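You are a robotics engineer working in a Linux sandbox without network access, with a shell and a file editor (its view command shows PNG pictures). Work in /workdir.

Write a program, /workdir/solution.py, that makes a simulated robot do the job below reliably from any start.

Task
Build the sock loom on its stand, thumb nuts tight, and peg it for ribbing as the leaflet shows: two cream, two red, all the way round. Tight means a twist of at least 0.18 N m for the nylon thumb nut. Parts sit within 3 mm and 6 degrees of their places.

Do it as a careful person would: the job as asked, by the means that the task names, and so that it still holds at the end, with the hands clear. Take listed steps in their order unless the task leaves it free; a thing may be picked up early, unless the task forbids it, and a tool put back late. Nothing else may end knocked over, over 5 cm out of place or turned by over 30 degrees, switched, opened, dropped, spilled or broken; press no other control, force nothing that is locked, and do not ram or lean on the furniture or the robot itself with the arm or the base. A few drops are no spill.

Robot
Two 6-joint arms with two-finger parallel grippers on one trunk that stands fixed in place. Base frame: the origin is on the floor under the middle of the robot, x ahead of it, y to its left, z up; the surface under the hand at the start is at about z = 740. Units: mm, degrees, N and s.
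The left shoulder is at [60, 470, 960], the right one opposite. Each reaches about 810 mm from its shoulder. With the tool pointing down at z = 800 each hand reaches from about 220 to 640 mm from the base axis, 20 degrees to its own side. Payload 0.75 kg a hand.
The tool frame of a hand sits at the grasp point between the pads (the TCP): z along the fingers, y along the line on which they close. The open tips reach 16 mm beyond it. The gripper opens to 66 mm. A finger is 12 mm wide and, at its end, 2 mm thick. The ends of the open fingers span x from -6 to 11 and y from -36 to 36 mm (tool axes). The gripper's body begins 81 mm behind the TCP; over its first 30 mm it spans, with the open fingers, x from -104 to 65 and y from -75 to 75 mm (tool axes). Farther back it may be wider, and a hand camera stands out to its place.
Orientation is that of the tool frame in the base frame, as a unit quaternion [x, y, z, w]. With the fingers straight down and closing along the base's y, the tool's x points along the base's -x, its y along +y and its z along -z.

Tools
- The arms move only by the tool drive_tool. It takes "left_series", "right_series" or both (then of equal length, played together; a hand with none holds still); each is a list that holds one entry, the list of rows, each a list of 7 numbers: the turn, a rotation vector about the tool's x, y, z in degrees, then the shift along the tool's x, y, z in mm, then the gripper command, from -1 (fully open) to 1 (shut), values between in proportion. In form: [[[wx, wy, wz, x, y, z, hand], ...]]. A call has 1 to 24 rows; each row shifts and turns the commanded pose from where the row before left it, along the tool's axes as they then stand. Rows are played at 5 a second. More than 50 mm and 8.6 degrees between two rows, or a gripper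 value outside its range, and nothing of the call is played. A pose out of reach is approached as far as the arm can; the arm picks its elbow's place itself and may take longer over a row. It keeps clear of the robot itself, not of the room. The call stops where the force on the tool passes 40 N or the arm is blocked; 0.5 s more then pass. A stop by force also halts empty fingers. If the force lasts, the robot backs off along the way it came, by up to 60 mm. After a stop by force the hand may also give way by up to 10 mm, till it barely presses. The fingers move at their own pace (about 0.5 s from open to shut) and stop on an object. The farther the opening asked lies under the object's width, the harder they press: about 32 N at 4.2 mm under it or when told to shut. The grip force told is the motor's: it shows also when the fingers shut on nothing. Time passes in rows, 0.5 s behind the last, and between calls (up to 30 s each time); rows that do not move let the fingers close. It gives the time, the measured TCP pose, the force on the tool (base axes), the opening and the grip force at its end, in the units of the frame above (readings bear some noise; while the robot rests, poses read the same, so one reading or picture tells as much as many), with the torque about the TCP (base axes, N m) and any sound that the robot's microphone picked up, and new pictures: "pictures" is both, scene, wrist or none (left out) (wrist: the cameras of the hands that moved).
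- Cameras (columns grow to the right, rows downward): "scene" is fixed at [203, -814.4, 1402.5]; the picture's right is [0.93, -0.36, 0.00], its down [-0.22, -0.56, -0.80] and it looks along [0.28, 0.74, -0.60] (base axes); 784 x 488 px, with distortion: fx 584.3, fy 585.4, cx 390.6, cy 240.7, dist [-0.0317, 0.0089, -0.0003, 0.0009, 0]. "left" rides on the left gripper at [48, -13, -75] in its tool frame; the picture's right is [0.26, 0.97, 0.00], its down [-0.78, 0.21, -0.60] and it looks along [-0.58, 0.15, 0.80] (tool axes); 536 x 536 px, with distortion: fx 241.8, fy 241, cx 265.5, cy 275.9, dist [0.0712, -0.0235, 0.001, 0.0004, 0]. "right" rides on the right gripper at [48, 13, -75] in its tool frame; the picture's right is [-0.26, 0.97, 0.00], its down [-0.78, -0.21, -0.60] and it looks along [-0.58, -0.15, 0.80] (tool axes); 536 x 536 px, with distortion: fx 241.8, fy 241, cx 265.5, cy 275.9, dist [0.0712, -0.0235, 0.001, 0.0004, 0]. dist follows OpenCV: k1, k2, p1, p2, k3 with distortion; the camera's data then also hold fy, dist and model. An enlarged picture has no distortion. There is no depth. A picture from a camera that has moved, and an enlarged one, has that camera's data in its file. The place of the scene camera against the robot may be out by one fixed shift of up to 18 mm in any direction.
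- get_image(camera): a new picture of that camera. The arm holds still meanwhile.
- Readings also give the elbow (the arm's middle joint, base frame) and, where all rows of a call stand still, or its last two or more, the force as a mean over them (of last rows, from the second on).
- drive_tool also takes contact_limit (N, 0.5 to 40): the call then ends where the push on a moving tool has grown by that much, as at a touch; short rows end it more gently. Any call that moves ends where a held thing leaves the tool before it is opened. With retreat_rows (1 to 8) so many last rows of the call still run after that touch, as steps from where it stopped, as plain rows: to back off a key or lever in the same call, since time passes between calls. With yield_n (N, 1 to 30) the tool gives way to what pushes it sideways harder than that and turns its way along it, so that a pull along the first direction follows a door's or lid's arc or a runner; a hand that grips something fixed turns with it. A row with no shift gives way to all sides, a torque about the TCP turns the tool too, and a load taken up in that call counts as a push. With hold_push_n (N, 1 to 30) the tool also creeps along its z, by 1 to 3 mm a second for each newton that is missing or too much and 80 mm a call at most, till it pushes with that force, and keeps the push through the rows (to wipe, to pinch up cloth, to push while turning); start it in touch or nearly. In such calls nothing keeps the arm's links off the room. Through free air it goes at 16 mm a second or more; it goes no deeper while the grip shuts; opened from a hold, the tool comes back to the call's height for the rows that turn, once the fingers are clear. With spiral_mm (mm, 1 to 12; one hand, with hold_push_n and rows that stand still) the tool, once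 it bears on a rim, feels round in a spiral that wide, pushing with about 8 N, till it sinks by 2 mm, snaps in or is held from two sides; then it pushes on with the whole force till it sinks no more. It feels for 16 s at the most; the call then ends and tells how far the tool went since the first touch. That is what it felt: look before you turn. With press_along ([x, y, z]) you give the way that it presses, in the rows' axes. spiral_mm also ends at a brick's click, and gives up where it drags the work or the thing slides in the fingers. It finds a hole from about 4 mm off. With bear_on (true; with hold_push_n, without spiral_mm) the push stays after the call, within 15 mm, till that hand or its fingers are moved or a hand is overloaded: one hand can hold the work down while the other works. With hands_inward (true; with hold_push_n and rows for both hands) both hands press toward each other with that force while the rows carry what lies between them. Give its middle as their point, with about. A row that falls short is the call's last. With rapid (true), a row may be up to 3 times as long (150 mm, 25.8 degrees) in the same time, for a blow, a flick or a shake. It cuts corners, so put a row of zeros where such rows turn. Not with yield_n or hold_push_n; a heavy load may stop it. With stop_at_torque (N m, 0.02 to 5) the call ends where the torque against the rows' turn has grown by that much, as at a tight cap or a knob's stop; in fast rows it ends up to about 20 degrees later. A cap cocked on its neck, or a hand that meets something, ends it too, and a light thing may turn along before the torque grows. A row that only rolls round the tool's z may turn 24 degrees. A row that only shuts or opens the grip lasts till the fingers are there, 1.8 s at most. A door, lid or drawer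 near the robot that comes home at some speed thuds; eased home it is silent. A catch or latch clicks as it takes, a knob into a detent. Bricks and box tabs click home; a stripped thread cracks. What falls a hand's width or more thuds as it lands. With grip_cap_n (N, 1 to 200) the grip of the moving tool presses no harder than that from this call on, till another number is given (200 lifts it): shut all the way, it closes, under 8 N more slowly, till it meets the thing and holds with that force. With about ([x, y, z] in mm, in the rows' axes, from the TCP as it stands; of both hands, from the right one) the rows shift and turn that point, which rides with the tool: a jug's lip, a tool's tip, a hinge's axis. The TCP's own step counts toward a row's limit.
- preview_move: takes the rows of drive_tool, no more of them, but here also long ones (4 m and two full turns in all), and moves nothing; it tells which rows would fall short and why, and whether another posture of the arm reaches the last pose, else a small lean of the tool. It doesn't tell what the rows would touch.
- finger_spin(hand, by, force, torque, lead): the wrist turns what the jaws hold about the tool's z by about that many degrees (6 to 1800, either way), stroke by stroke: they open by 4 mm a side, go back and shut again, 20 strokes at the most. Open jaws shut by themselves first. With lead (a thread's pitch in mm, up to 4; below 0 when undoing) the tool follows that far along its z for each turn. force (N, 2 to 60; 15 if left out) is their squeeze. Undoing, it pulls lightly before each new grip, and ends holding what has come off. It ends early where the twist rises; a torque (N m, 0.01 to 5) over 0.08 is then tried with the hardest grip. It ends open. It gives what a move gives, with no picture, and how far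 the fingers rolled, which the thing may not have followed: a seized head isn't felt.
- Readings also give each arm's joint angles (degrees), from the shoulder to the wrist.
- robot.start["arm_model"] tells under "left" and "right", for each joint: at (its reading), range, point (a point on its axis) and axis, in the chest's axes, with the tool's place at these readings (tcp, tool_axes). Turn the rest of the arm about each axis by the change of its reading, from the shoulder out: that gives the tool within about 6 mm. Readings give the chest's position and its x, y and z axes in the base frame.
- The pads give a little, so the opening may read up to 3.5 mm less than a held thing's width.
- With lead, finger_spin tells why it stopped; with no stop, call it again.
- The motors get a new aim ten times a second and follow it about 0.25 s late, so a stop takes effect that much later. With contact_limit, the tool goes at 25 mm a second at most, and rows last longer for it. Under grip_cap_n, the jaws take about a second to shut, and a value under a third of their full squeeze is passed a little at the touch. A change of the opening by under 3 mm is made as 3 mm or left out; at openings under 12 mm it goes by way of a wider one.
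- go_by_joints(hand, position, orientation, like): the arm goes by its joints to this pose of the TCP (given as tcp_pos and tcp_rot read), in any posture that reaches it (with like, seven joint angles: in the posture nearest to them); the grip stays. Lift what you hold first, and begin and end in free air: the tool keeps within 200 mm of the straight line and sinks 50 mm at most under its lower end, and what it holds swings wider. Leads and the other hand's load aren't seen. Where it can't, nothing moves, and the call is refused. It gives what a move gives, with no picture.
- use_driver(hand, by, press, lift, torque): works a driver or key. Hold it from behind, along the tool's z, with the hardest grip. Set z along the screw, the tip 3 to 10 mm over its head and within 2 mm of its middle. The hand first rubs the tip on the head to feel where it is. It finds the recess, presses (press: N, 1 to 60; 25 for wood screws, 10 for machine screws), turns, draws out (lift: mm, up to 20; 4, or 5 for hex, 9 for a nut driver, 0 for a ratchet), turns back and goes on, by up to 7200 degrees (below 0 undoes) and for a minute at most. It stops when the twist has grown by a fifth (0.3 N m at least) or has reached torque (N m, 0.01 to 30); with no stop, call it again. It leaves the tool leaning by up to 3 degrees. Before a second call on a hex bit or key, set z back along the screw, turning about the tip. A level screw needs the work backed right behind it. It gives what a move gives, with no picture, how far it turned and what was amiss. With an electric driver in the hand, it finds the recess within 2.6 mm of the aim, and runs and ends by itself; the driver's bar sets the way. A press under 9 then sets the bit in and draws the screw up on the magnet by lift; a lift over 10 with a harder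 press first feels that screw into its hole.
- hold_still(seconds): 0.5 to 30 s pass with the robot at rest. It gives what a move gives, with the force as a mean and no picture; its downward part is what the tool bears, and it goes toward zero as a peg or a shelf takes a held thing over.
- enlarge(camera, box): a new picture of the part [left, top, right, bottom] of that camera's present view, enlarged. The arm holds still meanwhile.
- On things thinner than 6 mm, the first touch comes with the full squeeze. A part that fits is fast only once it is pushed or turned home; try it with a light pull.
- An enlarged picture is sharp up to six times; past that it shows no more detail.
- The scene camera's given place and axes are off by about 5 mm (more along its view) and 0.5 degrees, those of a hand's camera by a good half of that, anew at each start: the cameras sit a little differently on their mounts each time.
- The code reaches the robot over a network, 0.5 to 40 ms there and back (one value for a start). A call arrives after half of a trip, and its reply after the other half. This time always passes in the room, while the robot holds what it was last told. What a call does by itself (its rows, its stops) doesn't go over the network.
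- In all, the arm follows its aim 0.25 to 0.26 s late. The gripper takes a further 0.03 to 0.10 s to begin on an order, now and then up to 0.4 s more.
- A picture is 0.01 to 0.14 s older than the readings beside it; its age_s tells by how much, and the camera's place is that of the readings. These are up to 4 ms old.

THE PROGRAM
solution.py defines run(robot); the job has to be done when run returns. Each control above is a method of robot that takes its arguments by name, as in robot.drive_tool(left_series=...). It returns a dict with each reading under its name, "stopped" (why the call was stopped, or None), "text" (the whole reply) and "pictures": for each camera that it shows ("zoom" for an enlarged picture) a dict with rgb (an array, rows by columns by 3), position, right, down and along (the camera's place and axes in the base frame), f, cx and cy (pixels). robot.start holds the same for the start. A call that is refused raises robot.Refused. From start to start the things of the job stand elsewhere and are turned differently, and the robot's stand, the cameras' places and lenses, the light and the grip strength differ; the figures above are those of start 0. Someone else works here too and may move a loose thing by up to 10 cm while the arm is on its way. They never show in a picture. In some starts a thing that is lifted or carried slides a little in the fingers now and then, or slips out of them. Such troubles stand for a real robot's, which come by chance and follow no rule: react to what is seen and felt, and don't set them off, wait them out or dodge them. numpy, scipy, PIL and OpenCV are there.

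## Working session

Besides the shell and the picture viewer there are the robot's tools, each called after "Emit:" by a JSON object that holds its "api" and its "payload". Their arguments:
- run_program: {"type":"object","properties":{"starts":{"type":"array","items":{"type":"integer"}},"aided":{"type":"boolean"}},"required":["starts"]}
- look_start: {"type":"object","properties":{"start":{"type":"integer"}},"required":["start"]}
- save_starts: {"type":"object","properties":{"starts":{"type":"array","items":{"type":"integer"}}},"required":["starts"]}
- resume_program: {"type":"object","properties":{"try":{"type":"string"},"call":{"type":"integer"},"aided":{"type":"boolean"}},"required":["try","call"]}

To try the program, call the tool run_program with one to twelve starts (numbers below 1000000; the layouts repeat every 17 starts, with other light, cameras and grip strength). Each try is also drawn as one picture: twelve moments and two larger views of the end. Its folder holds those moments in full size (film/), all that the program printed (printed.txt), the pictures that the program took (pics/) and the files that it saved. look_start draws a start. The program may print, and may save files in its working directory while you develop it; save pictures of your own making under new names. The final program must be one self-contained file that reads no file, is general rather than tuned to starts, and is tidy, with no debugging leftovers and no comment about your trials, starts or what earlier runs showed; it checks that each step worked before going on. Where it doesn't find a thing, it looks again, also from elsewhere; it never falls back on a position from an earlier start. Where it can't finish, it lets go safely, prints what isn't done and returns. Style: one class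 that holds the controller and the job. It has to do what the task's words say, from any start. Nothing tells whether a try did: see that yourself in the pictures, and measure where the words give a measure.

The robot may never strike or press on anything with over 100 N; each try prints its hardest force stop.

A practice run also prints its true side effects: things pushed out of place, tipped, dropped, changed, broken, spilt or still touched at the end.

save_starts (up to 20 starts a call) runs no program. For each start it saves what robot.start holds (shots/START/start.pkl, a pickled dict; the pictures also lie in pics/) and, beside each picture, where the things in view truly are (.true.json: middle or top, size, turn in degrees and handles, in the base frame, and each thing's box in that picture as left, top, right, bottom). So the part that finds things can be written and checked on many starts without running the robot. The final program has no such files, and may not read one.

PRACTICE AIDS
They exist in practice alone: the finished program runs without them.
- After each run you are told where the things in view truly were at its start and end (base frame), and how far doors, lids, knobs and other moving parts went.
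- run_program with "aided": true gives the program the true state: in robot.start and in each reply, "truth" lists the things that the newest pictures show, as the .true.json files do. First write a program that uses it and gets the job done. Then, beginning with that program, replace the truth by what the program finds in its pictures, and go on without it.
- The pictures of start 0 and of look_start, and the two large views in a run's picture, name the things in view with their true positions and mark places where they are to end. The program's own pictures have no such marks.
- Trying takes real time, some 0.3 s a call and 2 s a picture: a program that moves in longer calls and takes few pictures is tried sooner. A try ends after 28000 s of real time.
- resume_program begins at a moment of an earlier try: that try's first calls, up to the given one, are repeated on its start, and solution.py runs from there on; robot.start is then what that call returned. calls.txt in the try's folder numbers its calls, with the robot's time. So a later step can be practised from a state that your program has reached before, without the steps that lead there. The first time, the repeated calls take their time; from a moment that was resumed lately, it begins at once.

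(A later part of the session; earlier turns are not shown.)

```bash
cd /workdir; cat src/e_plan.py; cat src/z_dev.py src/y_run.py
```

```text
# ---------------------------------------------------------------- choosing grips

HOVER = 60.0
MARGINS, MARGIN_COSTS = (1.5, 3, 5, 8), np.array([np.inf, 9, 3.5, 1, 0])
MOVE_COST = 8.0


def grip(height, tilt, cost=0.0, along=0.0, yaw=0.0, tip=6.5):
    """The tool's pose in a part's frame, with the pads' point that lies tip mm from their ends at that height."""
    return shift(0, along, height) @ turn(2, yaw) @ turn(1, -tilt) @ DOWN @ shift(-3.5, 0, tip - 15.5), cost


def handling(shape, width, gap, entry, spins, grips):
    """Adds to a shape how it is held: its width between the pads, the room that the open pads leave,
    how high over its seat it meets the first rim, the turns that leave it alike, and its grips."""
    shape.width, shape.opening, shape.entry, shape.spins = width, width + 2 * gap, entry, turn(2, spins)
    shape.grips, shape.grip_costs = (np.array(column) for column in zip(*grips))


TILTS, ROUND = (0, 15, 30, 45), np.arange(0, 360, 10)
handling(BAR, 44, 7, 7, [0], [grip(20, sign * tilt, abs(along) / 20, along, yaw) for tilt in TILTS
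                              for sign in (1, -1) for along in (-14, 0, 14) for yaw in (90, -90)])
handling(RAIL, 22, 5, 29, [0, 180], [grip(11, sign * tilt, abs(along) / 20, along, 90) for tilt in TILTS
                                     for sign in (1, -1) for along in range(-64, 65, 16)])
handling(PEG, 14, 4, 14, ROUND, [grip(height, tilt, cost) for tilt in TILTS for height, cost in ((41, 0), (47, 1.5))]
         + [grip(42, 45, 1.5, tip=3)] + [grip(32, tilt, 1, tip=4.5) for tilt in (-90, 90)]
         + [grip(30, tilt, 1.5, tip=3.5) for tilt in (-120, 120)] + [grip(30, tilt, 2, tip=3) for tilt in (-135, 135)])
handling(NUT, 25, 5, 9, ROUND, [grip(11.5, tilt) for tilt in (*TILTS, 90, -90, 120, -120, 135, -135, 180)])


def lattice(low, high, step=12):
    return np.stack(np.meshgrid(*[np.linspace(a, b, 2 + int((b - a) / step)) for a, b in zip(low, high)]), -1).reshape(-1, 3)


GRIPPER_BODY = np.vstack([lattice((-22, -77, -108), (22, 77, -81)), lattice((46, -26, -99), (68, 26, -77)),
                          lattice((-98, -22, -125), (-46, 22, -106)), lattice((-106, -22, -150), (-60, 22, -131), 24),
                          lattice((-32, -32, -240), (32, 32, -120), 40)])


def gripper_points(width):
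    """Points all over the gripper, in the tool's frame."""
    levels = finger_corners(width)[0].reshape(4, 4, 3)
    finger = np.vstack([lattice(*corners[[0, 3]], 8)[::2] for a, b in zip(levels, levels[1:])
                        for corners in np.linspace(a, b, 6, endpoint=False)])
    return np.vstack([finger, finger * [1, -1, 1], GRIPPER_BODY])


def swollen(heights):
    """The height map with everything on it widened by each of the margins."""
    return [cv2.dilate(heights, disc(margin)) for margin in MARGINS]


def headroom(heights, points):
    return points[..., 2] - heights[cells(points)]


def posture_cost(hand, tools):
    """How awkward these poses of the tool are for the arm; infinite where it can't take them."""
    q = backward(hand, tools)
    fine = np.all((q > [-160, -90, 26, -100, 12, -160]) & (q < [160, 64, 165, 100, 118, 160]), -1)
    stretch = np.maximum(45 - q[..., 2], 0) / 8 + np.maximum(q[..., 1] - 58, 0) / 2
    return np.where(fine, stretch + abs(q[..., 3]) / 60 + abs(q[..., 5]) / 120, np.inf)


def grip_costs(shape, pose, maps):
    """What it costs to hold a part at that pose, by hand, grip and spin."""
    tools = pose @ shape.spins @ shape.grips[:, None]
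    tilt = np.degrees(np.arccos(np.clip(-tools[..., 2, 2], -1, 1)))
    cost = np.array([np.maximum(posture_cost(hand, tools), posture_cost(hand, shift(z=HOVER) @ tools)) for hand in SIDE])
    cost += np.where((tilt < 52) & (abs(tools[..., 2, 1]) < 0.2), (tilt / 28) ** 2 + 10 * abs(tools[..., 2, 1]), np.inf)
    reached = np.isfinite(cost).any(0)
    local = gripper_points(shape.opening)
    points, spare = carried(tools[reached], local), np.interp(-local[:, 2], (-10, 80), (0, 5))
    cost[:, reached] += MARGIN_COSTS[sum((headroom(heights, points) > spare).all(1) for heights in maps)]
    return cost + shape.grip_costs[:, None] / 2


def grip_choices(shape, pose, maps, stroke=0):
    """The least cost and the best spin by hand and grip, such that the part can be turned by stroke steps of spin."""
    cost = grip_costs(shape, pose, maps)
    cost = np.max([np.roll(cost, step, 2) for step in range(stroke + 1)], 0)
    return cost.min(2), cost.argmin(2)


def stroke_lengths(cost):
    """By how many degrees a nut can be turned clockwise from each spin of each grip."""
    free = np.array([np.roll(np.isfinite(cost), step, -1) for step in range(29)])
    return 10 * (np.logical_and.accumulate(free).sum(0) - 1)


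def cheapest_move(part, here, seat, there, extra=0.0):
    """The best move between two sets of grip choices: its cost, its hand, and its grip at both ends."""
    shape, total = part.shape, here[0] + there[0]
    best = np.unravel_index(total.argmin(), total.shape)
    return SimpleNamespace(part=part, seat=seat, cost=total[best] + MOVE_COST + extra, hand=list(SIDE)[best[0]],
                           take=shape.spins[here[1][best]] @ shape.grips[best[1]],
                           leave=shape.spins[there[1][best]] @ shape.grips[best[1]])


def first_move(parts, seat, rests, maps_without):
    """The first move of the cheapest way to bring one of the parts to the seat, with two rests at the most."""
    shape, maps = seat.shape, maps_without(parts)
    there = grip_choices(shape, seat.pose, maps, 6 * (shape is NUT))
    heres = [(part, grip_choices(shape, part.pose, maps_without([part]))) for part in parts]
    moves = [cheapest_move(part, here, seat, there) for part, here in heres]
    if min(move.cost for move in moves) > 2 * MOVE_COST + 4 and rests:
        maps = maps_without([])
        between = [grip_choices(shape, rest.pose, maps) for rest in rests]
        tolls = np.array([rest.cost for rest in rests])
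        costs = np.array([choices[0].ravel() for choices in between])
        once = (costs + there[0].ravel()).min(1) + MOVE_COST + tolls
        twice = (costs + (costs + once[:, None]).min(0)).min(1) + MOVE_COST + tolls
        moves += [cheapest_move(part, here, rest, choices, onward) for part, here in heres
                  for rest, choices, onward in zip(rests, between, np.minimum(once, twice))]
    return min(moves, key=lambda move: move.cost)


import pickle, time, base64, zlib, traceback, io
np.set_printoptions(precision=2,suppress=True,linewidth=170)
class Spy:
    def __init__(s,robot,n=0): s._r=robot; s.start=robot.start; s.Refused=robot.Refused; s.log=[]; s.n=n
    def __getattr__(s,name):
        f=getattr(s._r,name)
        def g(**k):
            t=time.time()
            try: r=f(**k)
            finally: s.n+=1; e=SPENT.setdefault(name,[0,0]); e[0]+=1; e[1]+=time.time()-t
            s.log.append(dict(n=s.n,name=name,res={a:b for a,b in r.items() if a not in('pictures','text')}))
            more=[l for l in r.get('text','').split('\n') if any(w in l.lower() for w in('sound','thud','click','crack','heard'))]
            if more: say(s.n,'SOUND',more)
            return r
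        return g
SPENT={}
LOG=open('log.txt','w')
def say(*a): print(*a,file=LOG,flush=True)
SHAPES={s.name:s for s in (STAND,BAR,RAIL,HOLDER,PEG,NUT)}
class Pk(pickle.Pickler):
    def persistent_id(s,o): return o.name if any(o is v for v in SHAPES.values()) else None
class Un(pickle.Unpickler):
    def persistent_load(s,n): return SHAPES[n]
def pdump(o):
    f=io.BytesIO(); Pk(f).dump(o); return f.getvalue()
def pload(b): return Un(io.BytesIO(b)).load()
FITS=[]
_best_fit=best_fit
def best_fit(shape,starts,views,doubt,others=(),slack=0.001,toll=0.0):
    r=_best_fit(shape,starts,views,doubt,others,slack,toll); ch=change_between(starts[0],r.pose); held=views[0].free is views[0].between
    say(f'    fit {"held " if held else ""}{shape.name} v{views[0].n}{"+"*(len(views)>1)} {r.share:.2f}/{r.count}',np.round(ch,1))
    T=views[0].toolpose if held else np.eye(4)
    if len(views)==1: FITS.append((views[0].n,shape,T@starts[0],T@r.pose,[make_part(o.shape,o.pose) for o in others],doubt,held or None))
    return r
_Trouble=Trouble
class Trouble(_Trouble):
    seen=[]
    def __init__(s,m):
        s.seen.append(m)
        if s.seen.count(m)>4 or len(s.seen)>10: say('TROUBLE',m,'< too often'); raise RuntimeError('too often')
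        super().__init__(m); say('TROUBLE',m,'<',' < '.join(f.name for f in traceback.extract_stack()[-2:-9:-1]))
def pp(p): return f'{p.shape.name[:4]}{"R" if p.colour=="red" else ""}({p.pose[0,3]:.0f},{p.pose[1,3]:.0f},{p.pose[2,3]:.0f})'+(f'L{lean(p.pose):.0f}' if lean(p.pose)>5 else '')
class Dev(LoomBuilder):
    def __init__(s,robot,state=None,n=0):
        if state is None: super().__init__(Spy(robot))
        else:
            super().__init__(SimpleNamespace(start=dict(robot.start,pictures={h:dict(position=[0,0,0],right=[1,0,0],down=[0,1,0],along=[0,0,1],f=1,cx=1,cy=1) for h in SIDE})))
            st=pload(zlib.decompress(base64.b85decode(state))); vars(s).update(st)
            s.robot=Spy(robot,st.get('ncall',n)); s.readings=robot.start
        s.views=[]; s.trace=[]; s.quiet=False
    def look(s,hand,box):
        v=super().look(hand,box); v.truth=s.robot.log[-1]['res'].get('truth'); v.n=s.robot.n; v.toolpose=s.tool(hand)
        s.views.append(SimpleNamespace(**{k:a for k,a in vars(v).items() if k not in('tone','likeness','rgb','free','between')},tool=s.tool(hand),width=s.readings[hand+'_width'],
            png=cv2.imencode('.jpg',v.rgb,[cv2.IMWRITE_JPEG_QUALITY,96,cv2.IMWRITE_JPEG_SAMPLING_FACTOR,cv2.IMWRITE_JPEG_SAMPLING_FACTOR_444])[1])); return v
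    def play(s,hand,path,**o):
        try: super().play(hand,path,**o)
        except _Trouble as e: say('STOP',s.robot.n,s.readings.get('text','')[-300:].replace('\n',' | ')); raise
        r=s.readings; s.trace.append((s.robot.n,hand,s.aimed(hand),s.joints(hand),r[hand+'_wrist_force'],r[hand+'_torque'],s.sag[hand]))
    def slide(s,h,pose,*a,**k):
        super().slide(h,pose,*a,**k)
        if not s.quiet: s.tell(h,'slide',pose)
    def anchor(s,h):
        a=s.aim[h]; super().anchor(h); say('  anchor',s.robot.n,h,np.round(s.joints(h)-s.aimed(h),1),s.readings['stopped'])
    def take_aim(s,h,seat):
        n=s.robot.n; super().take_aim(h,seat); say('    aimed',s.robot.n-n)
    def tell(s,h,tag,target=None):
        r=s.readings
        say(f'  {s.robot.n} {tag} z={s.tool(h)[2,3]:.1f} F',np.round(r[h+'_wrist_force']),'w',r[h+'_width'],'' if target is None else np.round(change_between(target,s.tool(h)),1))
    def choose(s,seats):
        m=super().choose(seats)
        say(f'MOVE n={s.robot.n} t={s.readings["time"]:.0f}',pp(m.part),'->','seat' if m.seat.in_loom else 'rest',m.seat.pose[:3,3].round(),m.hand,round(m.cost,1),'tilt',round(180-lean(m.part.pose@m.take)),round(180-lean(m.seat.pose@m.leave)),'grip',m.take[:3,3].round()); return m
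    def off_seat(s,h,seat):
        r=super().off_seat(h,seat); say('    off',np.round(r,1)); return r
    def measure_held(s,h,v):
        p=s.held.pose; super().measure_held(h,v); say('    held',len(s.held.views),np.round(change_between(p,s.held.pose),1))
    def swing(s,h,pose,hold,a,b,learn=0.0):
        t=super().swing(h,pose,hold,a,b,learn)
        if s.quiet and b>a: s.tw.append(round(t*100))
        elif s.quiet: say(f'  {s.robot.n} stroke z={pose[2,3]-s.nutz:.1f}',*s.tw); s.tw=[]
        return t
    def tighten(s,seat):
        say(f'TIGHTEN n={s.robot.n} t={s.readings["time"]:.0f}',seat.pose[:3,3].round()); s.quiet=True; s.tw=[]; s.nutz=seat.pose[2,3]
        try: super().tighten(seat)
        finally: s.quiet=False; say('  LAST',s.busy,*s.tw)
    def confirm(s,h,seat):
        super().confirm(h,seat); say('  CONFIRM',seat.filled)
    def adjust(s,parts):
        super().adjust(parts); say('ADJUST',len(s.sightings),s.offset,pp(s.stand))
    def take_stock(s,views):
        t=time.time(); super().take_stock(views)
        say(f'STOCK n={s.robot.n} t={s.readings["time"]:.0f} cpu={time.time()-t:.0f}',' '.join(''.join('T' if x.tight else 'x' if x.filled else '.' for x in st) for st in s.steps),pp(s.stand),round(heading(s.stand.pose),1),s.holder and pp(s.holder),len(s.loose),*map(pp,s.loose))
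    def work(s):
        s.checkpoint(); return super().work()
    def state(s): return {k:a for k,a in vars(s).items() if k not in('robot','views','trace','readings')}|dict(ncall=s.robot.n)
    def checkpoint(s):
        open(f'ck{s.robot.n}.pkl','wb').write(zlib.compress(pdump(s.state())))
    def dump(s,name='dump.pkl'):
        s.held=None
        open(name,'wb').write(zlib.compress(pdump(s.state()|dict(log=s.robot.log,views=s.views,trace=s.trace,fits=FITS,readings={k:v for k,v in s.readings.items() if k!='pictures'})),1))
def run(robot):
    b=Dev(robot,globals().get('STATE')); t=time.time()
    try: b.build()
    except Exception: say('CRASH',traceback.format_exc()); print('CRASH')
    finally: say(f'END n={b.robot.n} t={b.readings["time"]:.0f} real={time.time()-t:.0f} cpu={time.process_time():.0f}',{k:np.round(v).tolist() for k,v in SPENT.items()},b.undone()); b.dump()


def run(robot):
    LoomBuilder(robot).build()
```

```bash
cd /workdir; cat src/k_class.py
```

```text
# ---------------------------------------------------------------- the robot and the job

OPEN = 66.0
PITCH = 1.0
RUNNING_TWIST, SNUG_TWIST, TIGHT_TWIST = 0.11, 0.14, 0.28
MOST_MOVES, MOST_TROUBLES = 70, 14
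SAG = np.array([0, -1.3, -0.5, 0, 0, 0])
FRICTION = np.array([0.28, 0.75, 0.35, 0.1, 0.1, 0.15])
WHOLE_VIEW, TOP_HALVES = (70, 0, 466, 396), ((0, 0, 290, 290), (246, 0, 536, 290))
CALIBRATION_LOOKS = ((0, 20, 0, 340), (0, 20, 70, 290), (50, 30, 0, 280), (0, 40, 0, 320),
                     (-50, 30, 0, 280), (0, 20, -70, 290), (0, 15, 0, 190))
SURVEY_LOOKS = ((-130, 400, 0), (-20, 400, 5), (80, 400, 15), (170, 400, 25),
                (170, 130, 25), (80, 130, 15), (-20, 130, 5), (-130, 130, 0))


class Trouble(Exception):
    """A step did not work."""


def make_seat(shape, place, hosts=(), colour=None):
    """A part's place in the loom, in the stand's frame; once filled it stands for that part."""
    return SimpleNamespace(shape=shape, place=place, hosts=hosts, colour=colour, pose=None, play=np.zeros(2),
                           in_loom=True, filled=False, tight=False)


def leaflet_steps():
    """The seats of each step: bars, rails, nuts, cream pegs, red pegs."""
    bars = {y: make_seat(BAR, shift(0, 70 * y, 18) @ turn(2, -90 * y)) for y in (1, -1)}
    rails = {x: make_seat(RAIL, shift(36 * x, 0, 28), list(bars.values())) for x in (1, -1)}
    nuts = [make_seat(NUT, shift(36 * x, 76 * y, 48), [bars[y]], "pale") for x in rails for y in bars]
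    pegs = [[make_seat(PEG, shift(36 * x, along * y, 34), [rails[x]], colour) for x in rails for along in (12, 36)]
            + [make_seat(PEG, shift(12 * x, -58 * y, 33), [bars[-y]], colour) for x in rails]
            for colour, y in (("pale", 1), ("red", -1))]
    return [list(bars.values()), list(rails.values()), nuts, *pegs]


class LoomBuilder:
    def __init__(self, robot):
        self.robot = robot
        self.readings = robot.start
        self.aim = {hand: read_pose(robot.start, hand) for hand in SIDE}
        self.stated_mount = {hand: inv(self.aim[hand]) @ camera_pose(robot.start["pictures"][hand]) for hand in SIDE}
        self.lens = {hand: [robot.start["pictures"][hand][key] for key in ("f", "cx", "cy")] for hand in SIDE}
        self.mount = dict(self.stated_mount)
        self.offset = {hand: np.zeros(6) for hand in SIDE}
        self.sag = {hand: SAG for hand in SIDE}
        self.opening = {hand: OPEN for hand in SIDE}
        self.mat_tint = {hand: np.zeros(2, np.float32) for hand in SIDE}
        self.wood_warmth = 0.33
        self.adrift, self.parked, self.busy = set(SIDE), set(), "left"
        self.stand, self.holder, self.held = make_part(STAND, None), None, None
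        self.steps = leaflet_steps()
        self.loose, self.sightings = [], []
        self.ground = np.full((MAP_AREA[3] - MAP_AREA[2], MAP_AREA[1] - MAP_AREA[0]), MAT, np.float32)
        self.area, self.surveys = None, 0

    # ------------------------------------------------------------ what is where

    def seats(self):
        return [seat for step in self.steps for seat in step]

    def loom(self):
        """The stand and the parts that are in place on it."""
        return [self.stand] + [seat for seat in self.seats() if seat.filled]

    def things(self, but=()):
        """All parts that are known to lie on the table."""
        return [part for part in self.loom() + [self.holder] + self.loose
                if part is not None and part.pose is not None and not any(part is other for other in but)]

    def place_loom(self, pose):
        """Takes the stand to be at this pose, and lays out the seats on it, each off by the play of its hosts."""
        self.stand.pose = pose
        for seat in self.seats():
            if seat.hosts and not (seat.filled and seat.shape is RAIL):
                seat.play = np.mean([host.play for host in seat.hosts], 0)
            seat.pose = pose @ shift(*seat.play) @ seat.place

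    # ------------------------------------------------------------ moving

    def joints(self, hand):
        """The true joint angles."""
        return read_joints(self.readings, hand) + self.offset[hand]

    def tool(self, hand):
        """The true pose of the tool."""
        return forward(hand, self.joints(hand))[0]

    def aimed(self, hand):
        """The true joint angles that the motors aim at."""
        return backward(hand, self.aim[hand]) + self.offset[hand]

    def play(self, hand, path, **options):
        """Aims the motors at the joint angles of the path, a row for each step."""
        rows, last, stops = [], self.aim[hand], np.array([self.aimed(hand), *path]) - self.offset[hand]
        if not np.isfinite(stops).all():
            raise Trouble("a pose is out of reach")
        for a, b in zip(stops, stops[1:]):
            step = change_between(last, forward(hand, b)[0])
            count = 1 + int(max(np.linalg.norm(step[:3]) / 46, np.linalg.norm(step[3:]) / 8))
            for pose in forward(hand, np.linspace(a, b, count + 1)[1:])[0]:
                step = change_between(np.eye(4), inv(last) @ pose)
                rows.append(([*step[3:].tolist(), *step[:3].tolist(), 1 - self.opening[hand] / 33], pose))
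                last = pose
        self.parked.discard(hand)
        self.busy = hand
        for first in range(0, len(rows), 24):
            batch = rows[first:first + 24]
            self.readings = self.robot.drive_tool(**{hand + "_series": [[row for row, _ in batch]]}, **options)
            self.aim[hand] = batch[-1][1]
            if self.readings["stopped"]:
                self.aim[hand] = read_pose(self.readings, hand)
                self.adrift.add(hand)
                raise Trouble(self.readings["stopped"])

    def follow(self, hand, path, learn=0.7):
        """Takes the joints along the path, allowing for their sag and friction, and learns the sag anew."""
        way, aims = np.zeros(6), []
        for before, q in zip([self.joints(hand), *path], path):
            way = np.where(abs(q - before) > 0.1 / len(path), np.sign(q - before), way)
            aims.append(q + self.sag[hand] + FRICTION * way)
        self.play(hand, aims)
        sag = self.sag[hand] + learn * np.array([1, 1, 1, 0.5, 0.5, 0.5]) * (path[-1] - self.joints(hand))
        self.sag[hand] = np.clip(sag, SAG - 2, SAG + 2)

    def slide(self, hand, pose, pace=8.0, learn=0.7):
        """Moves the tool straight to the pose, at up to pace mm a row."""
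        start = self.tool(hand)
        change = change_between(start, pose)
        count = int(np.ceil(max(np.linalg.norm(change[:3]) / pace, np.linalg.norm(change[3:]) / 5))) + 1
        stride = np.minimum(np.arange(count)[::-1] + 1, 2)
        self.follow(hand, backward(hand, np.array([nudged(start, change * done)
                                                   for done in np.cumsum(stride) / stride.sum()])), learn)

    def anchor(self, hand):
        """Gives the motors an aim outright, since the sum of many rows strays from what it should be."""
        self.sag[hand], self.aim[hand] = SAG, forward(hand, self.joints(hand) + SAG - self.offset[hand])[0]
        self.readings = self.robot.go_by_joints(
            hand=hand, position=self.aim[hand][:3, 3].tolist(), like=list(self.readings[hand + "_joint angles"]),
            orientation=Rotation.from_matrix(self.aim[hand][:3, :3]).as_quat().tolist())
        self.adrift.remove(hand)

    def clearance(self, hand):
        """A test of whether the gripper and what it holds are well clear of everything at given poses."""
        points = gripper_points(self.readings[hand + "_width"])
        if self.held:
            points = np.vstack([points, carried(self.held.pose, lattice(*self.held.shape.boxes[0]))])
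        heights = cv2.dilate(height_map(self.ground, self.things()), np.ones((25, 25)))
        return lambda poses: headroom(heights, carried(poses, points)).min() > 15

    def travel(self, hand, goal):
        """Moves by the joints to those angles, high enough to clear everything, with the other arm out of the way."""
        if not np.isfinite(goal).all():
            raise Trouble("a pose is out of reach")
        if hand in self.adrift:
            self.anchor(hand)
        start, clear = self.joints(hand), self.clearance(hand)
        for lift in range(0, 31, 2):
            ends = np.array([start, goal]) - [0, lift, 0, 0, 0, 0]
            if clear(forward(hand, np.linspace(*ends, 40))[0]):
                break
        else:
            raise Trouble("there is no free way")
        fine = np.vstack([np.linspace(a, b, 20, endpoint=False) for a, b in zip([start, *ends], [*ends, goal])] + [goal])
        poses = forward(hand, fine)[0]
        steps = change_between(poses[:-1], poses[1:])
        rows = [np.linalg.norm(steps[:, :3], axis=1) / np.repeat([20, 32 if self.held else 42, 20], 20),
                np.linalg.norm(steps[:, 3:], axis=1) / 7, abs(np.diff(fine[:, :3], axis=0)).max(1) / 6]
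        done = np.r_[0, np.cumsum(np.max(rows, 0) + 1e-9)]
        stride = np.r_[1, [2] * int(done[-1]), 1, 0.5, 0]
        marks = np.cumsum(stride) / stride.sum() * done[-1]
        self.follow(hand, np.transpose([np.interp(marks, done, joint) for joint in fine.T]))

    def park(self, hand):
        if hand not in self.parked:
            side = SIDE[hand]
            self.travel(hand, backward(hand, shift(330, -470 * side, 1010) @ turn(2, 10 * side) @ DOWN))
            self.parked.add(hand)

    def reach(self, hand, pose):
        """Brings the tool to the pose, after parking the other arm."""
        self.park("left" if hand == "right" else "right")
        self.travel(hand, backward(hand, pose))

    def set_opening(self, hand, opening):
        if opening != self.opening[hand]:
            self.opening[hand] = opening
            self.play(hand, [self.aimed(hand)])

    def rise(self, hand, height=HOVER):
        """Lifts the tool straight up, as far as the arm reaches."""
        for lift in np.linspace(height, 0, 7):
            pose = shift(z=lift) @ self.tool(hand)
            if backward(hand, pose)[2] > 16:
                return self.slide(hand, pose, 10, 0.3)

    # ------------------------------------------------------------ looking

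    def look(self, hand, box):
        picture = self.robot.enlarge(camera=hand, box=[int(edge) for edge in box])["pictures"]["zoom"]
        tool = self.tool(hand)
        view = make_view(picture, tool @ self.mount[hand], tool, self.readings[hand + "_width"])
        return altered(view, hand=hand, motors=read_joints(self.readings, hand),
                       mat_tint=self.mat_tint[hand], wood_warmth=self.wood_warmth)

    def look_at(self, hand, parts, margin):
        """A view of the parts and that many mm around them."""
        f, *centre = self.lens[hand]
        points = np.vstack([carried(part.pose, lattice(*(part.shape.boxes[0] + [[-margin, -margin, 0], [margin, margin, 0]]), 300))
                            for part in parts])
        pixels = project(SimpleNamespace(camera=self.tool(hand) @ self.mount[hand], f=f, centre=centre), points)[0]
        low, high = np.clip([pixels.min(0) - 8, pixels.max(0) + 8], 0, 536)
        size = max(*(high - low), 120)
        corner = np.clip((low + high - size) / 2, 0, 536 - size)
        return self.look(hand, [*corner, *(corner + size)])

    def face(self, hand, spot, bearing, tilt, roll, distance, low=11):
        """Brings the camera to that distance from the spot, which it then sees clear of the fingers."""
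        for more in range(0, 40, 3):
            pose = (shift(*spot) @ turn(2, bearing) @ turn(1, -tilt - more) @ DOWN @ turn(2, roll)
                    @ shift(*(turn(1, -low)[:3, 2] * -distance - self.mount[hand][:3, 3])))
            if np.isfinite(posture_cost(hand, pose)):
                self.reach(hand, pose)
                return True
        return False

    def find_stand(self, view, area):
        """The stand's pose in a view whose camera may be some degrees off, or None."""
        plain, doubt, fits = against_mat(view), [20, 20, 10, 3, 3, 5], []
        for pose, _ in wooden_candidates(STAND, [plain], area, MAT, 5, step=4, headings=np.arange(-45, 46, 3.0)):
            pose = fit(STAND, pose, [plain], doubt, reaches=(25, 20, 15, 10, 6, 3)).pose
            fits.append(fit(STAND, pose, [view], doubt, reaches=(2.5, 2, 1.5, 1, 1)))
        best = max(fits, key=lambda result: result.share * (result.count > 250))
        return best.pose if best.share > 0.75 and best.count > 250 else None

    def calibrate(self):
        """Finds the stand and, from views of it, the errors of the joints and the cameras, and the mat's tint."""
        for hand, side in SIDE.items():
            for x, y in ((435, 20), (500, 20), (370, 20), (435, 150), (435, -110)) * 2:
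                self.face(hand, (x, y, MAT), 0, 5, -15 * side, 400)
                place = self.find_stand(self.look(hand, (0, 0, 536, 536)), (200, 700, -300, 340))
                if place is not None:
                    break
            else:
                raise Trouble("the stand is not to be seen")
            x, y, _ = place[:3, 3]
            self.stand.pose = shift(x, y, MAT) @ turn(2, heading(place))
            outward, tints = np.degrees(np.arctan2(y - SHOULDER[hand][1], x - SHOULDER[hand][0])), []
            for swing, tilt, roll, distance in CALIBRATION_LOOKS:
                if self.face(hand, (x, y, MAT + 20), outward + swing, tilt, roll, distance):
                    view = self.look(hand, WHOLE_VIEW)
                    pose = self.find_stand(view, (x - 200, x + 200, y - 220, y + 220))
                    if pose is not None:
                        self.note_sighting(view, self.stand, pose)
                        tints.append(view.mat_tint + tints_at(view, carried(pose, frame(112, -130, 130, 0)[:, :3])))
            if len(tints) < 3:
                raise Trouble("the stand is seen too seldom")
            self.mat_tint[hand] = np.median(np.vstack(tints), axis=0)
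        self.adjust([self.stand])

    def learn_table(self):
        """Maps the table, sharpens the calibration on the wooden parts, and takes stock."""
        views, level = self.survey_views(), self.stand.pose[2, 3]
        ground, area = ground_map(views, level)
        wood = [self.stand]
        for shape, count in ((RAIL, 2), (BAR, 2), (HOLDER, 1)):
            wood += find_wooden(shape, count, views, area, level, wood)
        warmth = [tints_at(view, carried(part.pose, [(8, y, part.shape.level) for y in (-68, -56, -20, 0, 20, 56, 68)])) @ [1, -1]
                  for view in views for part in wood[1:] if part.shape is not HOLDER]
        self.wood_warmth = np.median(np.concatenate([[self.wood_warmth], *warmth]))
        self.loose = wood[1:]
        for view, part in product(views, wood):
            self.note_sighting(view, part, part.pose)
        self.adjust(wood)
        self.sightings = []
        for view in views:
            view.camera = forward(view.hand, view.motors + self.offset[view.hand])[0] @ self.mount[view.hand]
            view.wood_warmth = self.wood_warmth
        self.ground, self.area = ground_map(views, self.stand.pose[2, 3])
        self.take_stock(views)

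    def note_sighting(self, view, part, start):
        """Keeps a part's pose as one picture tells it, with the weight that this deserves."""
        seen = fit(part.shape, start, [view], [5, 5, 5, 2, 2, 2], self.things(but=[part]), (3, 2, 1, 1))
        if seen.share > 0.75 and seen.count > 100:
            spread = 4 * inv(seen.information + 1e-3 * np.eye(6)) + np.diag(np.repeat([0.35, 0.08], 3) ** 2)
            self.sightings.append(SimpleNamespace(hand=view.hand, motors=view.motors, part=part,
                                                  pose=inv(view.camera) @ seen.pose,
                                                  weight=np.linalg.cholesky(inv(spread)).T))

    def adjust(self, parts):
        """Finds the joints' offsets, the cameras' mounts and the parts' places that suit all sightings."""
        doubt = np.r_[[1.5, 1.5, 1.5, 3, 2, 5, 3, 3, 3, 0.4, 0.4, 0.4] * 2, [50, 50, 0.5, 10] * len(parts)]

        def unpack(x):
            arms = {hand: (x[12 * i:][:6], nudged(self.stated_mount[hand], x[12 * i + 6:][:6]))
                    for i, hand in enumerate(SIDE)}
            return arms, [shift(dx, dy, MAT + dz) @ shift(*part.pose[:2, 3]) @ turn(2, heading(part.pose) + spin)
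                          for part, (dx, dy, dz, spin) in zip(parts, x[24:].reshape(-1, 4))]

        def misses(x):
            arms, poses = unpack(x)
            found = [x / doubt]
            for hand, (offset, mount) in arms.items():
                seen = [s for s in self.sightings if s.hand == hand]
                told = forward(hand, np.array([s.motors for s in seen]) + offset)[0] @ mount @ [s.pose for s in seen]
                truly = np.array([poses[[id(part) for part in parts].index(id(s.part))] for s in seen])
                found.append(([s.weight for s in seen] @ change_between(truly, told)[..., None]).ravel())
            return np.concatenate(found)

        x = least_squares(misses, np.zeros(len(doubt)), loss="soft_l1").x
        arms, poses = unpack(least_squares(misses, x, loss="cauchy", f_scale=2).x)
        for hand, (offset, mount) in arms.items():
            self.offset[hand], self.mount[hand] = offset, mount
        for part, pose in zip(parts, poses):
            part.pose = pose

    def survey_views(self):
        """Pictures of the whole table, taken from other places each time."""
        x, y, _ = self.stand.pose[:3, 3]
        further, wider = ((0, 0), (30, 70), (-40, -50))[self.surveys % 3]
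        self.surveys += 1
        views = []
        for (hand, side), (ahead, aside, tilt) in product(SIDE.items(), SURVEY_LOOKS):
            if self.face(hand, (x + ahead + further, y - side * (aside + wider), MAT), 0, tilt, -15 * side, 330, low=2):
                views += [self.look(hand, box) for box in TOP_HALVES]
        return views

    def loom_wood(self):
        """The wooden parts of the loom, and the same joined into one."""
        wood = [part for part in self.loom() if part.shape.profile is None]
        return wood, make_part(joined(wood), self.stand.pose)

    def find_loom(self, views):
        """Finds the loom again, even if it has been moved."""
        whole, doubt = self.loom_wood()[1], (5, 5, 2, 0.3, 0.3, 3)
        seen = locate(whole, views, [], doubt, SURVEY_SLACK)
        if seen.share < 0.6:
            starts = wooden_candidates(STAND, views, self.area, whole.pose[2, 3], 4, 3, np.arange(-60, 61, 3.0))
            seen = best_fit(whole.shape, [pose for pose, _ in starts], views, doubt, slack=SURVEY_SLACK)
        if seen.share < 0.55:
            raise Trouble("the loom is not to be seen")
        self.place_loom(levelled(seen.pose))

    def inspect(self, seat, views, slack=0.001):
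        """Sees whether a part sits in the seat, or a nut on its stud; gives the fit."""
        shape, others = seat.shape, nearby(self.things(but=[seat]), seat.pose, 250)
        starts = [shift(z=height) @ seat.pose for height in ((0, 3.5, 7) if shape is NUT else (0, 5))]
        seen = best_fit(shape, starts, views, (0.6, 0.6, 4, 2, 2, 0.01) if on_end(seat) else (2, 2, 3, 2, 2, 2), others, slack)
        off = change_between(seat.pose, seen.pose)
        seat.filled = bool(seen.share > (0.55 if seat.filled else 0.7) and np.linalg.norm(off[:2]) < 3
                           and -3 < off[2] < (NUT.entry + 1 if shape is NUT else 3) and np.linalg.norm(off[3:]) < 6)
        seat.tight = seat.tight and seat.filled and off[2] < 3
        return seen

    def take_stock(self, views):
        """Finds where the loom is, which of its seats are filled, and where the loose parts are."""
        self.holder, self.loose = None, []
        self.find_loom(views)
        for step in self.steps:
            for seat in step:
                self.inspect(seat, views, SURVEY_SLACK)
            if not any(seat.filled for seat in step):
                break
        level = self.ground[cells(self.stand.pose[:3, 3])]
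        self.holder = next(iter(find_wooden(HOLDER, 1, views, self.area, level, self.things())), None)
        for shape, colour in ((RAIL, None), (BAR, None), (PEG, "red"), (PEG, "pale"), (NUT, "pale")):
            count = sum(seat.shape is shape and seat.colour == colour and not seat.filled for seat in self.seats())
            if colour:
                self.loose += find_round(shape, colour, count, views, self.area, self.ground, self.things())
            else:
                self.loose += find_wooden(shape, count, views, self.area, level, self.things())

    def telling(self, view, hiding):
        """How many points of the loom's edges the view has to tie it down by, in the weakest direction."""
        wood, whole = self.loom_wood()
        normals = visible_edges(view, whole.shape, whole.pose, hiding + nearby(self.things(but=wood), whole.pose, 250))[2]
        return np.linalg.eigvalsh(normals.T @ normals)[0]

    def measure_loom(self, view, seat, hiding):
        """Brings the loom's pose and the play of the seat's hosts up to date, so that the seat is just where it shows."""
        if self.telling(view, hiding) < 55:
            return
        wood, whole = self.loom_wood()
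        seen = locate(whole, [view], hiding + self.things(but=wood), (3, 3, 2, 0.5, 0.5, 1.5))
        if seen.share < 0.52:
            raise Trouble("the loom is not where it was")
        self.place_loom(seen.pose)
        for host in seat.hosts:
            own = fit(host.shape, host.pose, [view], (0.7, 0.7, 0.1, 0.1, 0.1, 0.3), hiding + self.things(but=[host]), (1.5, 1, 0.7))
            if own.share > 0.6 and own.count > 40:
                host.play = np.clip((inv(seen.pose) @ own.pose - host.place)[:2, 3], -2, 2)
        pivot = shift(*seat.place[:3, 3])
        self.place_loom(levelled(seen.pose @ pivot) @ inv(pivot))

    def measure_held(self, hand, view):
        """Brings the held part's pose in the tool's frame up to date, from all views of it since it last slid."""
        held, view = self.held, altered(view, camera=self.mount[hand], free=view.between)
        swing = 2 if held.shape.profile is None else 6
        starts = [shift(3.5, 0, 9) @ turn(1, angle * swing) @ shift(x - 3.5, 0, z - 9) @ held.pose
                  for angle in (0, 2, -2, 4, -4) for x, z in ((0, 0), (0, 5), (4, 0), (-4, 0))]
        doubt = (2, 0.7, 2, 1, swing / 2, 1)
        seen = best_fit(held.shape, starts, [view], doubt)
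        (before, depth), (now, _) = (project(view, carried(pose, held.shape.boxes[0])) for pose in (held.pose, seen.pose))
        if seen.share > 0.6 and (np.linalg.norm(now - before, axis=1) * depth / view.f).max() > 1.5:
            held.pose, held.views = seen.pose, []
        held.views = held.views[-3:] + [view]
        seen = fit(held.shape, held.pose, held.views, doubt, reaches=(1.5, 1, 0.7, 0.5))
        if seen.share < 0.45:
            raise Trouble(f"the {held.shape.name} is not as it should be in the fingers")
        held.pose = seen.pose
```

```bash
cd /workdir; cat src/l_job.py
```

```text
    def sight(self, hand, seat):
        """Measures the held part and its seat in one picture."""
        view = self.look_at(hand, [self.carried_part(hand), seat], 30)
        self.measure_held(hand, view)
        hiding = [self.carried_part(hand)]
        if seat.in_loom:
            self.measure_loom(view, seat, hiding)
        elif seat.hosts:
            seen = locate(self.holder, [view], hiding + self.things(but=[self.holder]), (4, 4, 3, 0.5, 0.5, 2))
            if seen.share < 0.6:
                raise Trouble("the peg holder is not where it was")
            self.holder.pose, seat.pose = seen.pose, levelled(seen.pose @ seat.place)
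        return view

    def take_aim(self, hand, seat):
        """Hovers over the seat and sights it, also from aside where the held part hides too much of the loom."""
        self.reach(hand, self.over_seat(seat, HOVER))
        view, clear = self.sight(hand, seat), self.clearance(hand)

        def telling(step):
            pose = shift(*step) @ self.tool(hand)
            if any(step) and not (np.isfinite(posture_cost(hand, pose)) and clear(pose)):
                return -np.inf
            hiding = [make_part(self.held.shape, pose @ self.held.pose)]
            return self.telling(altered(view, camera=pose @ self.mount[hand]), hiding) - 0.3 * np.linalg.norm(step)

        if seat.in_loom and telling((0, 0, 0)) < 85:
            aside = max(product(range(-80, 81, 40), range(-80, 81, 40), (0, 40)), key=telling)
            self.reach(hand, shift(*aside) @ self.tool(hand))
            self.sight(hand, seat)
            self.reach(hand, self.over_seat(seat, HOVER))

    # ------------------------------------------------------------ taking and leaving

    def carried_part(self, hand):
        return make_part(self.held.shape, self.tool(hand) @ self.held.pose)

    def over_seat(self, seat, height):
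        """The tool's pose that holds the part that high over the seat."""
        return shift(z=height) @ seat.pose @ inv(self.held.pose)

    def off_seat(self, hand, seat):
        """How far beside the seat the held part is, and how high over it."""
        x, y, z = (self.carried_part(hand).pose - seat.pose)[:3, 3]
        return np.hypot(x, y), z

    def settle(self, hand, pose, within=1.5):
        """Slides to the pose, and again while the tool is still off it; gives by how much it is."""
        for _ in range(3):
            self.slide(hand, pose, 6)
            miss = np.linalg.norm((self.tool(hand) - pose)[:3, 3])
            if miss < within:
                break
        return miss

    def approach(self, move):
        """Finds the part again from close by; tells whether it is still where the move was planned for."""
        hand, part, planned = move.hand, move.part, move.part.pose
        self.reach(hand, shift(z=HOVER) @ planned @ move.take)
        self.set_opening(hand, OPEN)
        for _ in range(2):
            view, others = self.look_at(hand, [part], 20), self.things(but=[part])
            guesses = [part] + [altered(part, pose=planned @ NUT_FLIPPED)] * (part.shape is NUT and on_end(part))
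            seen = best_of([locate(guess, [view], others, (4, 4, 2.5, 0.7, 0.7, 5)) for guess in guesses])
            red = part.shape is PEG and colour_share(make_part(PEG, seen.pose, "red"), [view], others) > 0.5
            if seen.share > 0.7 and red == (part.colour == "red"):
                part.pose = seen.pose
                return np.linalg.norm((seen.pose - planned)[:3, 3]) < 6
            self.slide(hand, self.tool(hand) @ shift(15, 0, -10))
        raise Trouble(f"the {part.shape.name} is not where it was")

    def take(self, move):
        """Grips the part and lifts it."""
        hand, shape, goal = move.hand, move.part.shape, move.part.pose @ move.take
        self.opening[hand] = shape.opening
        self.slide(hand, shift(z=40) @ goal)
        if self.settle(hand, shift(z=22) @ goal, 3) > 5 or self.settle(hand, goal) > 5:
            raise Trouble(f"the fingers don't get to the {shape.name}")
        self.set_opening(hand, 0)
        if not shape.width - 6 < self.readings[hand + "_width"] < shape.width + 1.5:
            raise Trouble(f"the fingers missed the {shape.name}")
        self.loose = [part for part in self.loose if part is not move.part]
        self.held = SimpleNamespace(shape=shape, pose=inv(move.leave), grip=move.leave, origin=goal @ inv(move.leave), views=[])
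        self.rise(hand)

    def lower_into(self, hand, seat):
        """Lowers the held part past the seat's rim; where it lands on the rim, lifts it and aims anew."""
        entry = seat.shape.entry
        for attempt in range(12):
            if attempt in (4, 8):
                self.rise(hand, HOVER - entry)
                self.take_aim(hand, seat)
            self.slide(hand, self.over_seat(seat, entry + 8))
            if attempt % 2 == 0:
                self.sight(hand, seat)
            aside = shift(*turn(2, 137 * attempt)[:2, 0] * (attempt % 4 > 1))
            self.settle(hand, aside @ self.over_seat(seat, entry + 4), 1.0)
            self.slide(hand, aside @ self.over_seat(seat, entry - 6), 3, learn=0)
            if seat.shape is NUT:
                self.swing(hand, shift(z=entry - 5.5) @ seat.pose, inv(self.held.pose), 0, 60)
                self.sight(hand, seat)
            beside, height = self.off_seat(hand, seat)
            if (beside < 1.5 and height < entry) if seat.shape is NUT else height < entry - 3:
                return
        raise Trouble(f"the {seat.shape.name} does not go in")

    def push_home(self, hand, seat):
        for beyond in (4, 9, 16):
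            self.slide(hand, self.over_seat(seat, -beyond), 5, learn=0)
            if self.off_seat(hand, seat)[1] < 1.2:
                break

    def let_go(self, hand):
        """Takes the push off what is held, opens the fingers a little and lifts them clear."""
        self.held = None
        self.adrift.add(hand)
        self.follow(hand, [self.joints(hand)], learn=0)
        if self.opening[hand] == 0:
            self.set_opening(hand, min(self.readings[hand + "_width"] + 11, OPEN))
        self.rise(hand)

    def confirm(self, hand, seat):
        """Checks that the part sits in its seat; one that sits askew counts as loose again."""
        self.set_opening(hand, OPEN)
        view = self.look_at(hand, [seat], 30)
        self.measure_loom(view, seat, [seat])
        seat.filled = True
        seen = self.inspect(seat, [view])
        if seat.filled and not on_end(seat):
            seat.play = np.clip((inv(self.stand.pose) @ seen.pose - seat.place)[:2, 3], -2, 2)
            self.place_loom(self.stand.pose)
        elif not seat.filled and seen.share > 0.75 and seat.shape is not NUT:
            self.loose.append(make_part(seat.shape, seen.pose, seat.colour))
        elif not seat.filled:
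            raise Trouble(f"the {seat.shape.name} is not in its seat")

    def put(self, hand, seat):
        """Brings the held part to a seat of the loom or to a rest, and leaves it there."""
        self.take_aim(hand, seat)
        if seat.in_loom or seat.hosts:
            self.lower_into(hand, seat)
        else:
            self.slide(hand, self.over_seat(seat, 10))
            self.slide(hand, self.over_seat(seat, -2), 4, learn=0)
        if seat.shape is not NUT and (seat.in_loom or seat.hosts):
            self.push_home(hand, seat)
        self.let_go(hand)

    # ------------------------------------------------------------ the nuts

    def swing(self, hand, pose, hold, start, end, learn=0.0):
        """Turns the tool clockwise about a nut at that pose, from one angle to the other; gives the twist then felt."""
        angles = np.linspace(start, end, 2 + int(abs(end - start) / 7.5))[1:]
        self.follow(hand, backward(hand, pose @ turn(2, -angles) @ hold), learn)
        return self.readings[hand + "_torque"][2]

    def tighten(self, seat):
        """Runs a nut down its stud, stroke by stroke and in ever smaller steps, till it holds against the twist."""
        cost = grip_costs(NUT, seat.pose, self.maps_without([seat]))
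        lengths = stroke_lengths(cost)
        best = np.unravel_index((lengths - 6 * np.minimum(cost, 99)).argmax(), cost.shape)
        hand, hold, length = list(SIDE)[best[0]], NUT.spins[best[2]] @ NUT.grips[best[1]], lengths[best]
        if length < 30:
            raise Trouble("there is no room to turn a nut")
        self.opening[hand] = NUT.opening
        self.reach(hand, shift(z=HOVER) @ seat.pose @ hold)
        nut = make_part(NUT, shift(z=4) @ seat.pose)
        self.slide(hand, shift(z=24) @ nut.pose @ hold)
        turned, seen_at, twists = 0, -360, [RUNNING_TWIST] * 5
        while not seat.tight:
            if turned > 9 * 360:
                raise Trouble("a nut does not get tight")
            if turned - seen_at > 250:
                seen = locate(nut, [self.look_at(hand, [nut], 10)], self.things(but=[seat]), (3, 3, 3, 0.3, 0.3, 0))
                if seen.share < 0.6:
                    raise Trouble("a nut is not on its stud")
                nut.pose, seen_at = shift(*(seen.pose - nut.pose)[:3, 3]) @ nut.pose, turned
            self.settle(hand, nut.pose @ hold)
            self.set_opening(hand, 0)
            if abs(self.readings[hand + "_width"] - NUT.width + 1) > 3.5:
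                raise Trouble("the fingers missed a nut")
            angle = 0
            while angle < length and not seat.tight:
                step = min(6 if max(twists[-2:]) - np.median(twists) > SNUG_TWIST else 22, length - angle)
                nut.pose = shift(z=-PITCH * step / 360) @ nut.pose
                twists.append(self.swing(hand, nut.pose, hold, angle, angle + step))
                angle, turned = angle + step, turned + step
                before, now = twists[-2:] - np.median(twists)
                seat.tight = bool(now > TIGHT_TWIST and before > SNUG_TWIST and nut.pose[2, 3] - seat.pose[2, 3] < 3)
            self.set_opening(hand, NUT.opening)
            if not seat.tight:
                self.swing(hand, nut.pose, hold, angle, 0, learn=0.5)
        self.let_go(hand)
        self.confirm(hand, seat)

    # ------------------------------------------------------------ the job

    def maps_without(self, parts):
        return swollen(height_map(self.ground, self.things(but=parts)))

    def rests(self, shape):
        """Free places where a part can be put down to be gripped anew."""
        x, y, z = self.stand.pose[:3, 3]
        spots = [(x - 128, aside) for aside in range(-160, 161, 40)]
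        spots += [(x + ahead, y + aside) for ahead in (-60, 20) for aside in (-200, 200)]
        ways = [turn(2, angle) @ getattr(shape, "lying", np.eye(4)) for angle in range(0, 360, 45)]
        poses = [shift(*spot, z) @ way for spot in spots for way in ways + [np.eye(4)] * (shape is NUT)]
        heights = height_map(self.ground, self.things())
        uneven = cv2.morphologyEx(heights, cv2.MORPH_GRADIENT, disc(9)) + abs(heights - z) > 4
        free = [SimpleNamespace(shape=shape, pose=pose, in_loom=False, hosts=[], cost=4 * (lean(pose) > 45))
                for pose in poses if not uneven[cells(carried(pose, lattice(*shape.boxes[0])))].any()]
        if shape is PEG and self.holder:
            holes = [shift(x, y, HOLDER.level - TENON) for x, y, _ in HOLDER.holes]
            free += [SimpleNamespace(shape=PEG, place=place, pose=levelled(self.holder.pose @ place), in_loom=False,
                                     hosts=[self.holder], cost=2)
                     for place in holes if not nearby(self.loose, self.holder.pose @ place, 18)]
        return free

    def choose(self, seats):
        """The first move toward filling one of the seats, the farthest first."""
        shape, colour = seats[0].shape, seats[0].colour
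        parts = [part for part in self.loose if part.shape is shape and part.colour == colour]
        if not parts:
            raise Trouble(f"no {shape.name} is to be seen")
        for seat in sorted(seats, key=lambda seat: -seat.place[0, 3]):
            move = first_move(parts, seat, self.rests(shape), self.maps_without)
            if np.isfinite(move.cost):
                return move
        raise Trouble(f"no {shape.name} can be brought to its seat")

    def work(self):
        """Does the next piece of the job, in the leaflet's order; tells whether there was one."""
        for step in self.steps:
            slack = [seat for seat in step if seat.shape is NUT and seat.filled and not seat.tight]
            empty = [seat for seat in step if not seat.filled]
            if slack:
                self.tighten(slack[0])
            elif empty:
                move = self.choose(empty)
                if self.approach(move):
                    self.take(move)
                    self.put(move.hand, move.seat)
                    if move.seat.in_loom:
                        self.confirm(move.hand, move.seat)
                    else:
                        self.loose.append(make_part(move.part.shape, move.seat.pose, move.part.colour))
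            if slack or empty:
                return True
        return False

    def back_off(self):
        """Puts back what is still held, and lifts the hand clear."""
        hand = self.busy
        if self.held and self.held.origin is not None and self.readings[hand + "_width"] > 3:
            origin, self.held.origin = self.held.origin, None
            pose = origin @ inv(self.held.pose)
            if not np.isfinite(posture_cost(hand, shift(z=[0, HOVER]) @ pose)).all():
                pose = origin @ self.held.grip
            self.rise(hand)
            self.reach(hand, shift(z=HOVER) @ pose)
            self.slide(hand, pose, 6, learn=0)
        self.let_go(hand)

    def undone(self):
        """What the job still lacks, in words."""
        lacks = [f"a {'red ' * (seat.colour == 'red')}{seat.shape.name} is not {'tight' if seat.filled else 'in place'}"
                 for seat in self.seats() if not seat.filled or (seat.shape is NUT and not seat.tight)]
        return [f"{lack} ({lacks.count(lack)}x)" for lack in dict.fromkeys(lacks)]

    def build(self):
        """Works till a last look over the table finds nothing left to do; after trouble it takes stock anew."""
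        moves, troubles, troubled = 0, 0, False
        while moves < MOST_MOVES and troubles < MOST_TROUBLES:
            try:
                if troubled:
                    self.back_off()
                    troubled = False
                if self.area is None:
                    self.calibrate()
                    self.learn_table()
                else:
                    self.take_stock(self.survey_views())
                if not self.undone():
                    break
                while moves < MOST_MOVES and self.work():
                    moves += 1
            except (Trouble, self.robot.Refused) as trouble:
                print("Trouble:", trouble)
                troubles, troubled = troubles + 1, True
        self.withdraw(troubled)
        print("Not done: " + "; ".join(self.undone()) if self.undone() else "The loom is built and pegged.")

    def withdraw(self, troubled):
        """Lets go and takes both hands out of the way, as far as that can be done."""
        for action in [self.back_off] * troubled + [lambda: self.park(self.busy), *(partial(self.park, hand) for hand in SIDE)]:
            try:
                action()
            except (Trouble, self.robot.Refused) as trouble:
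                print("Trouble:", trouble)
```

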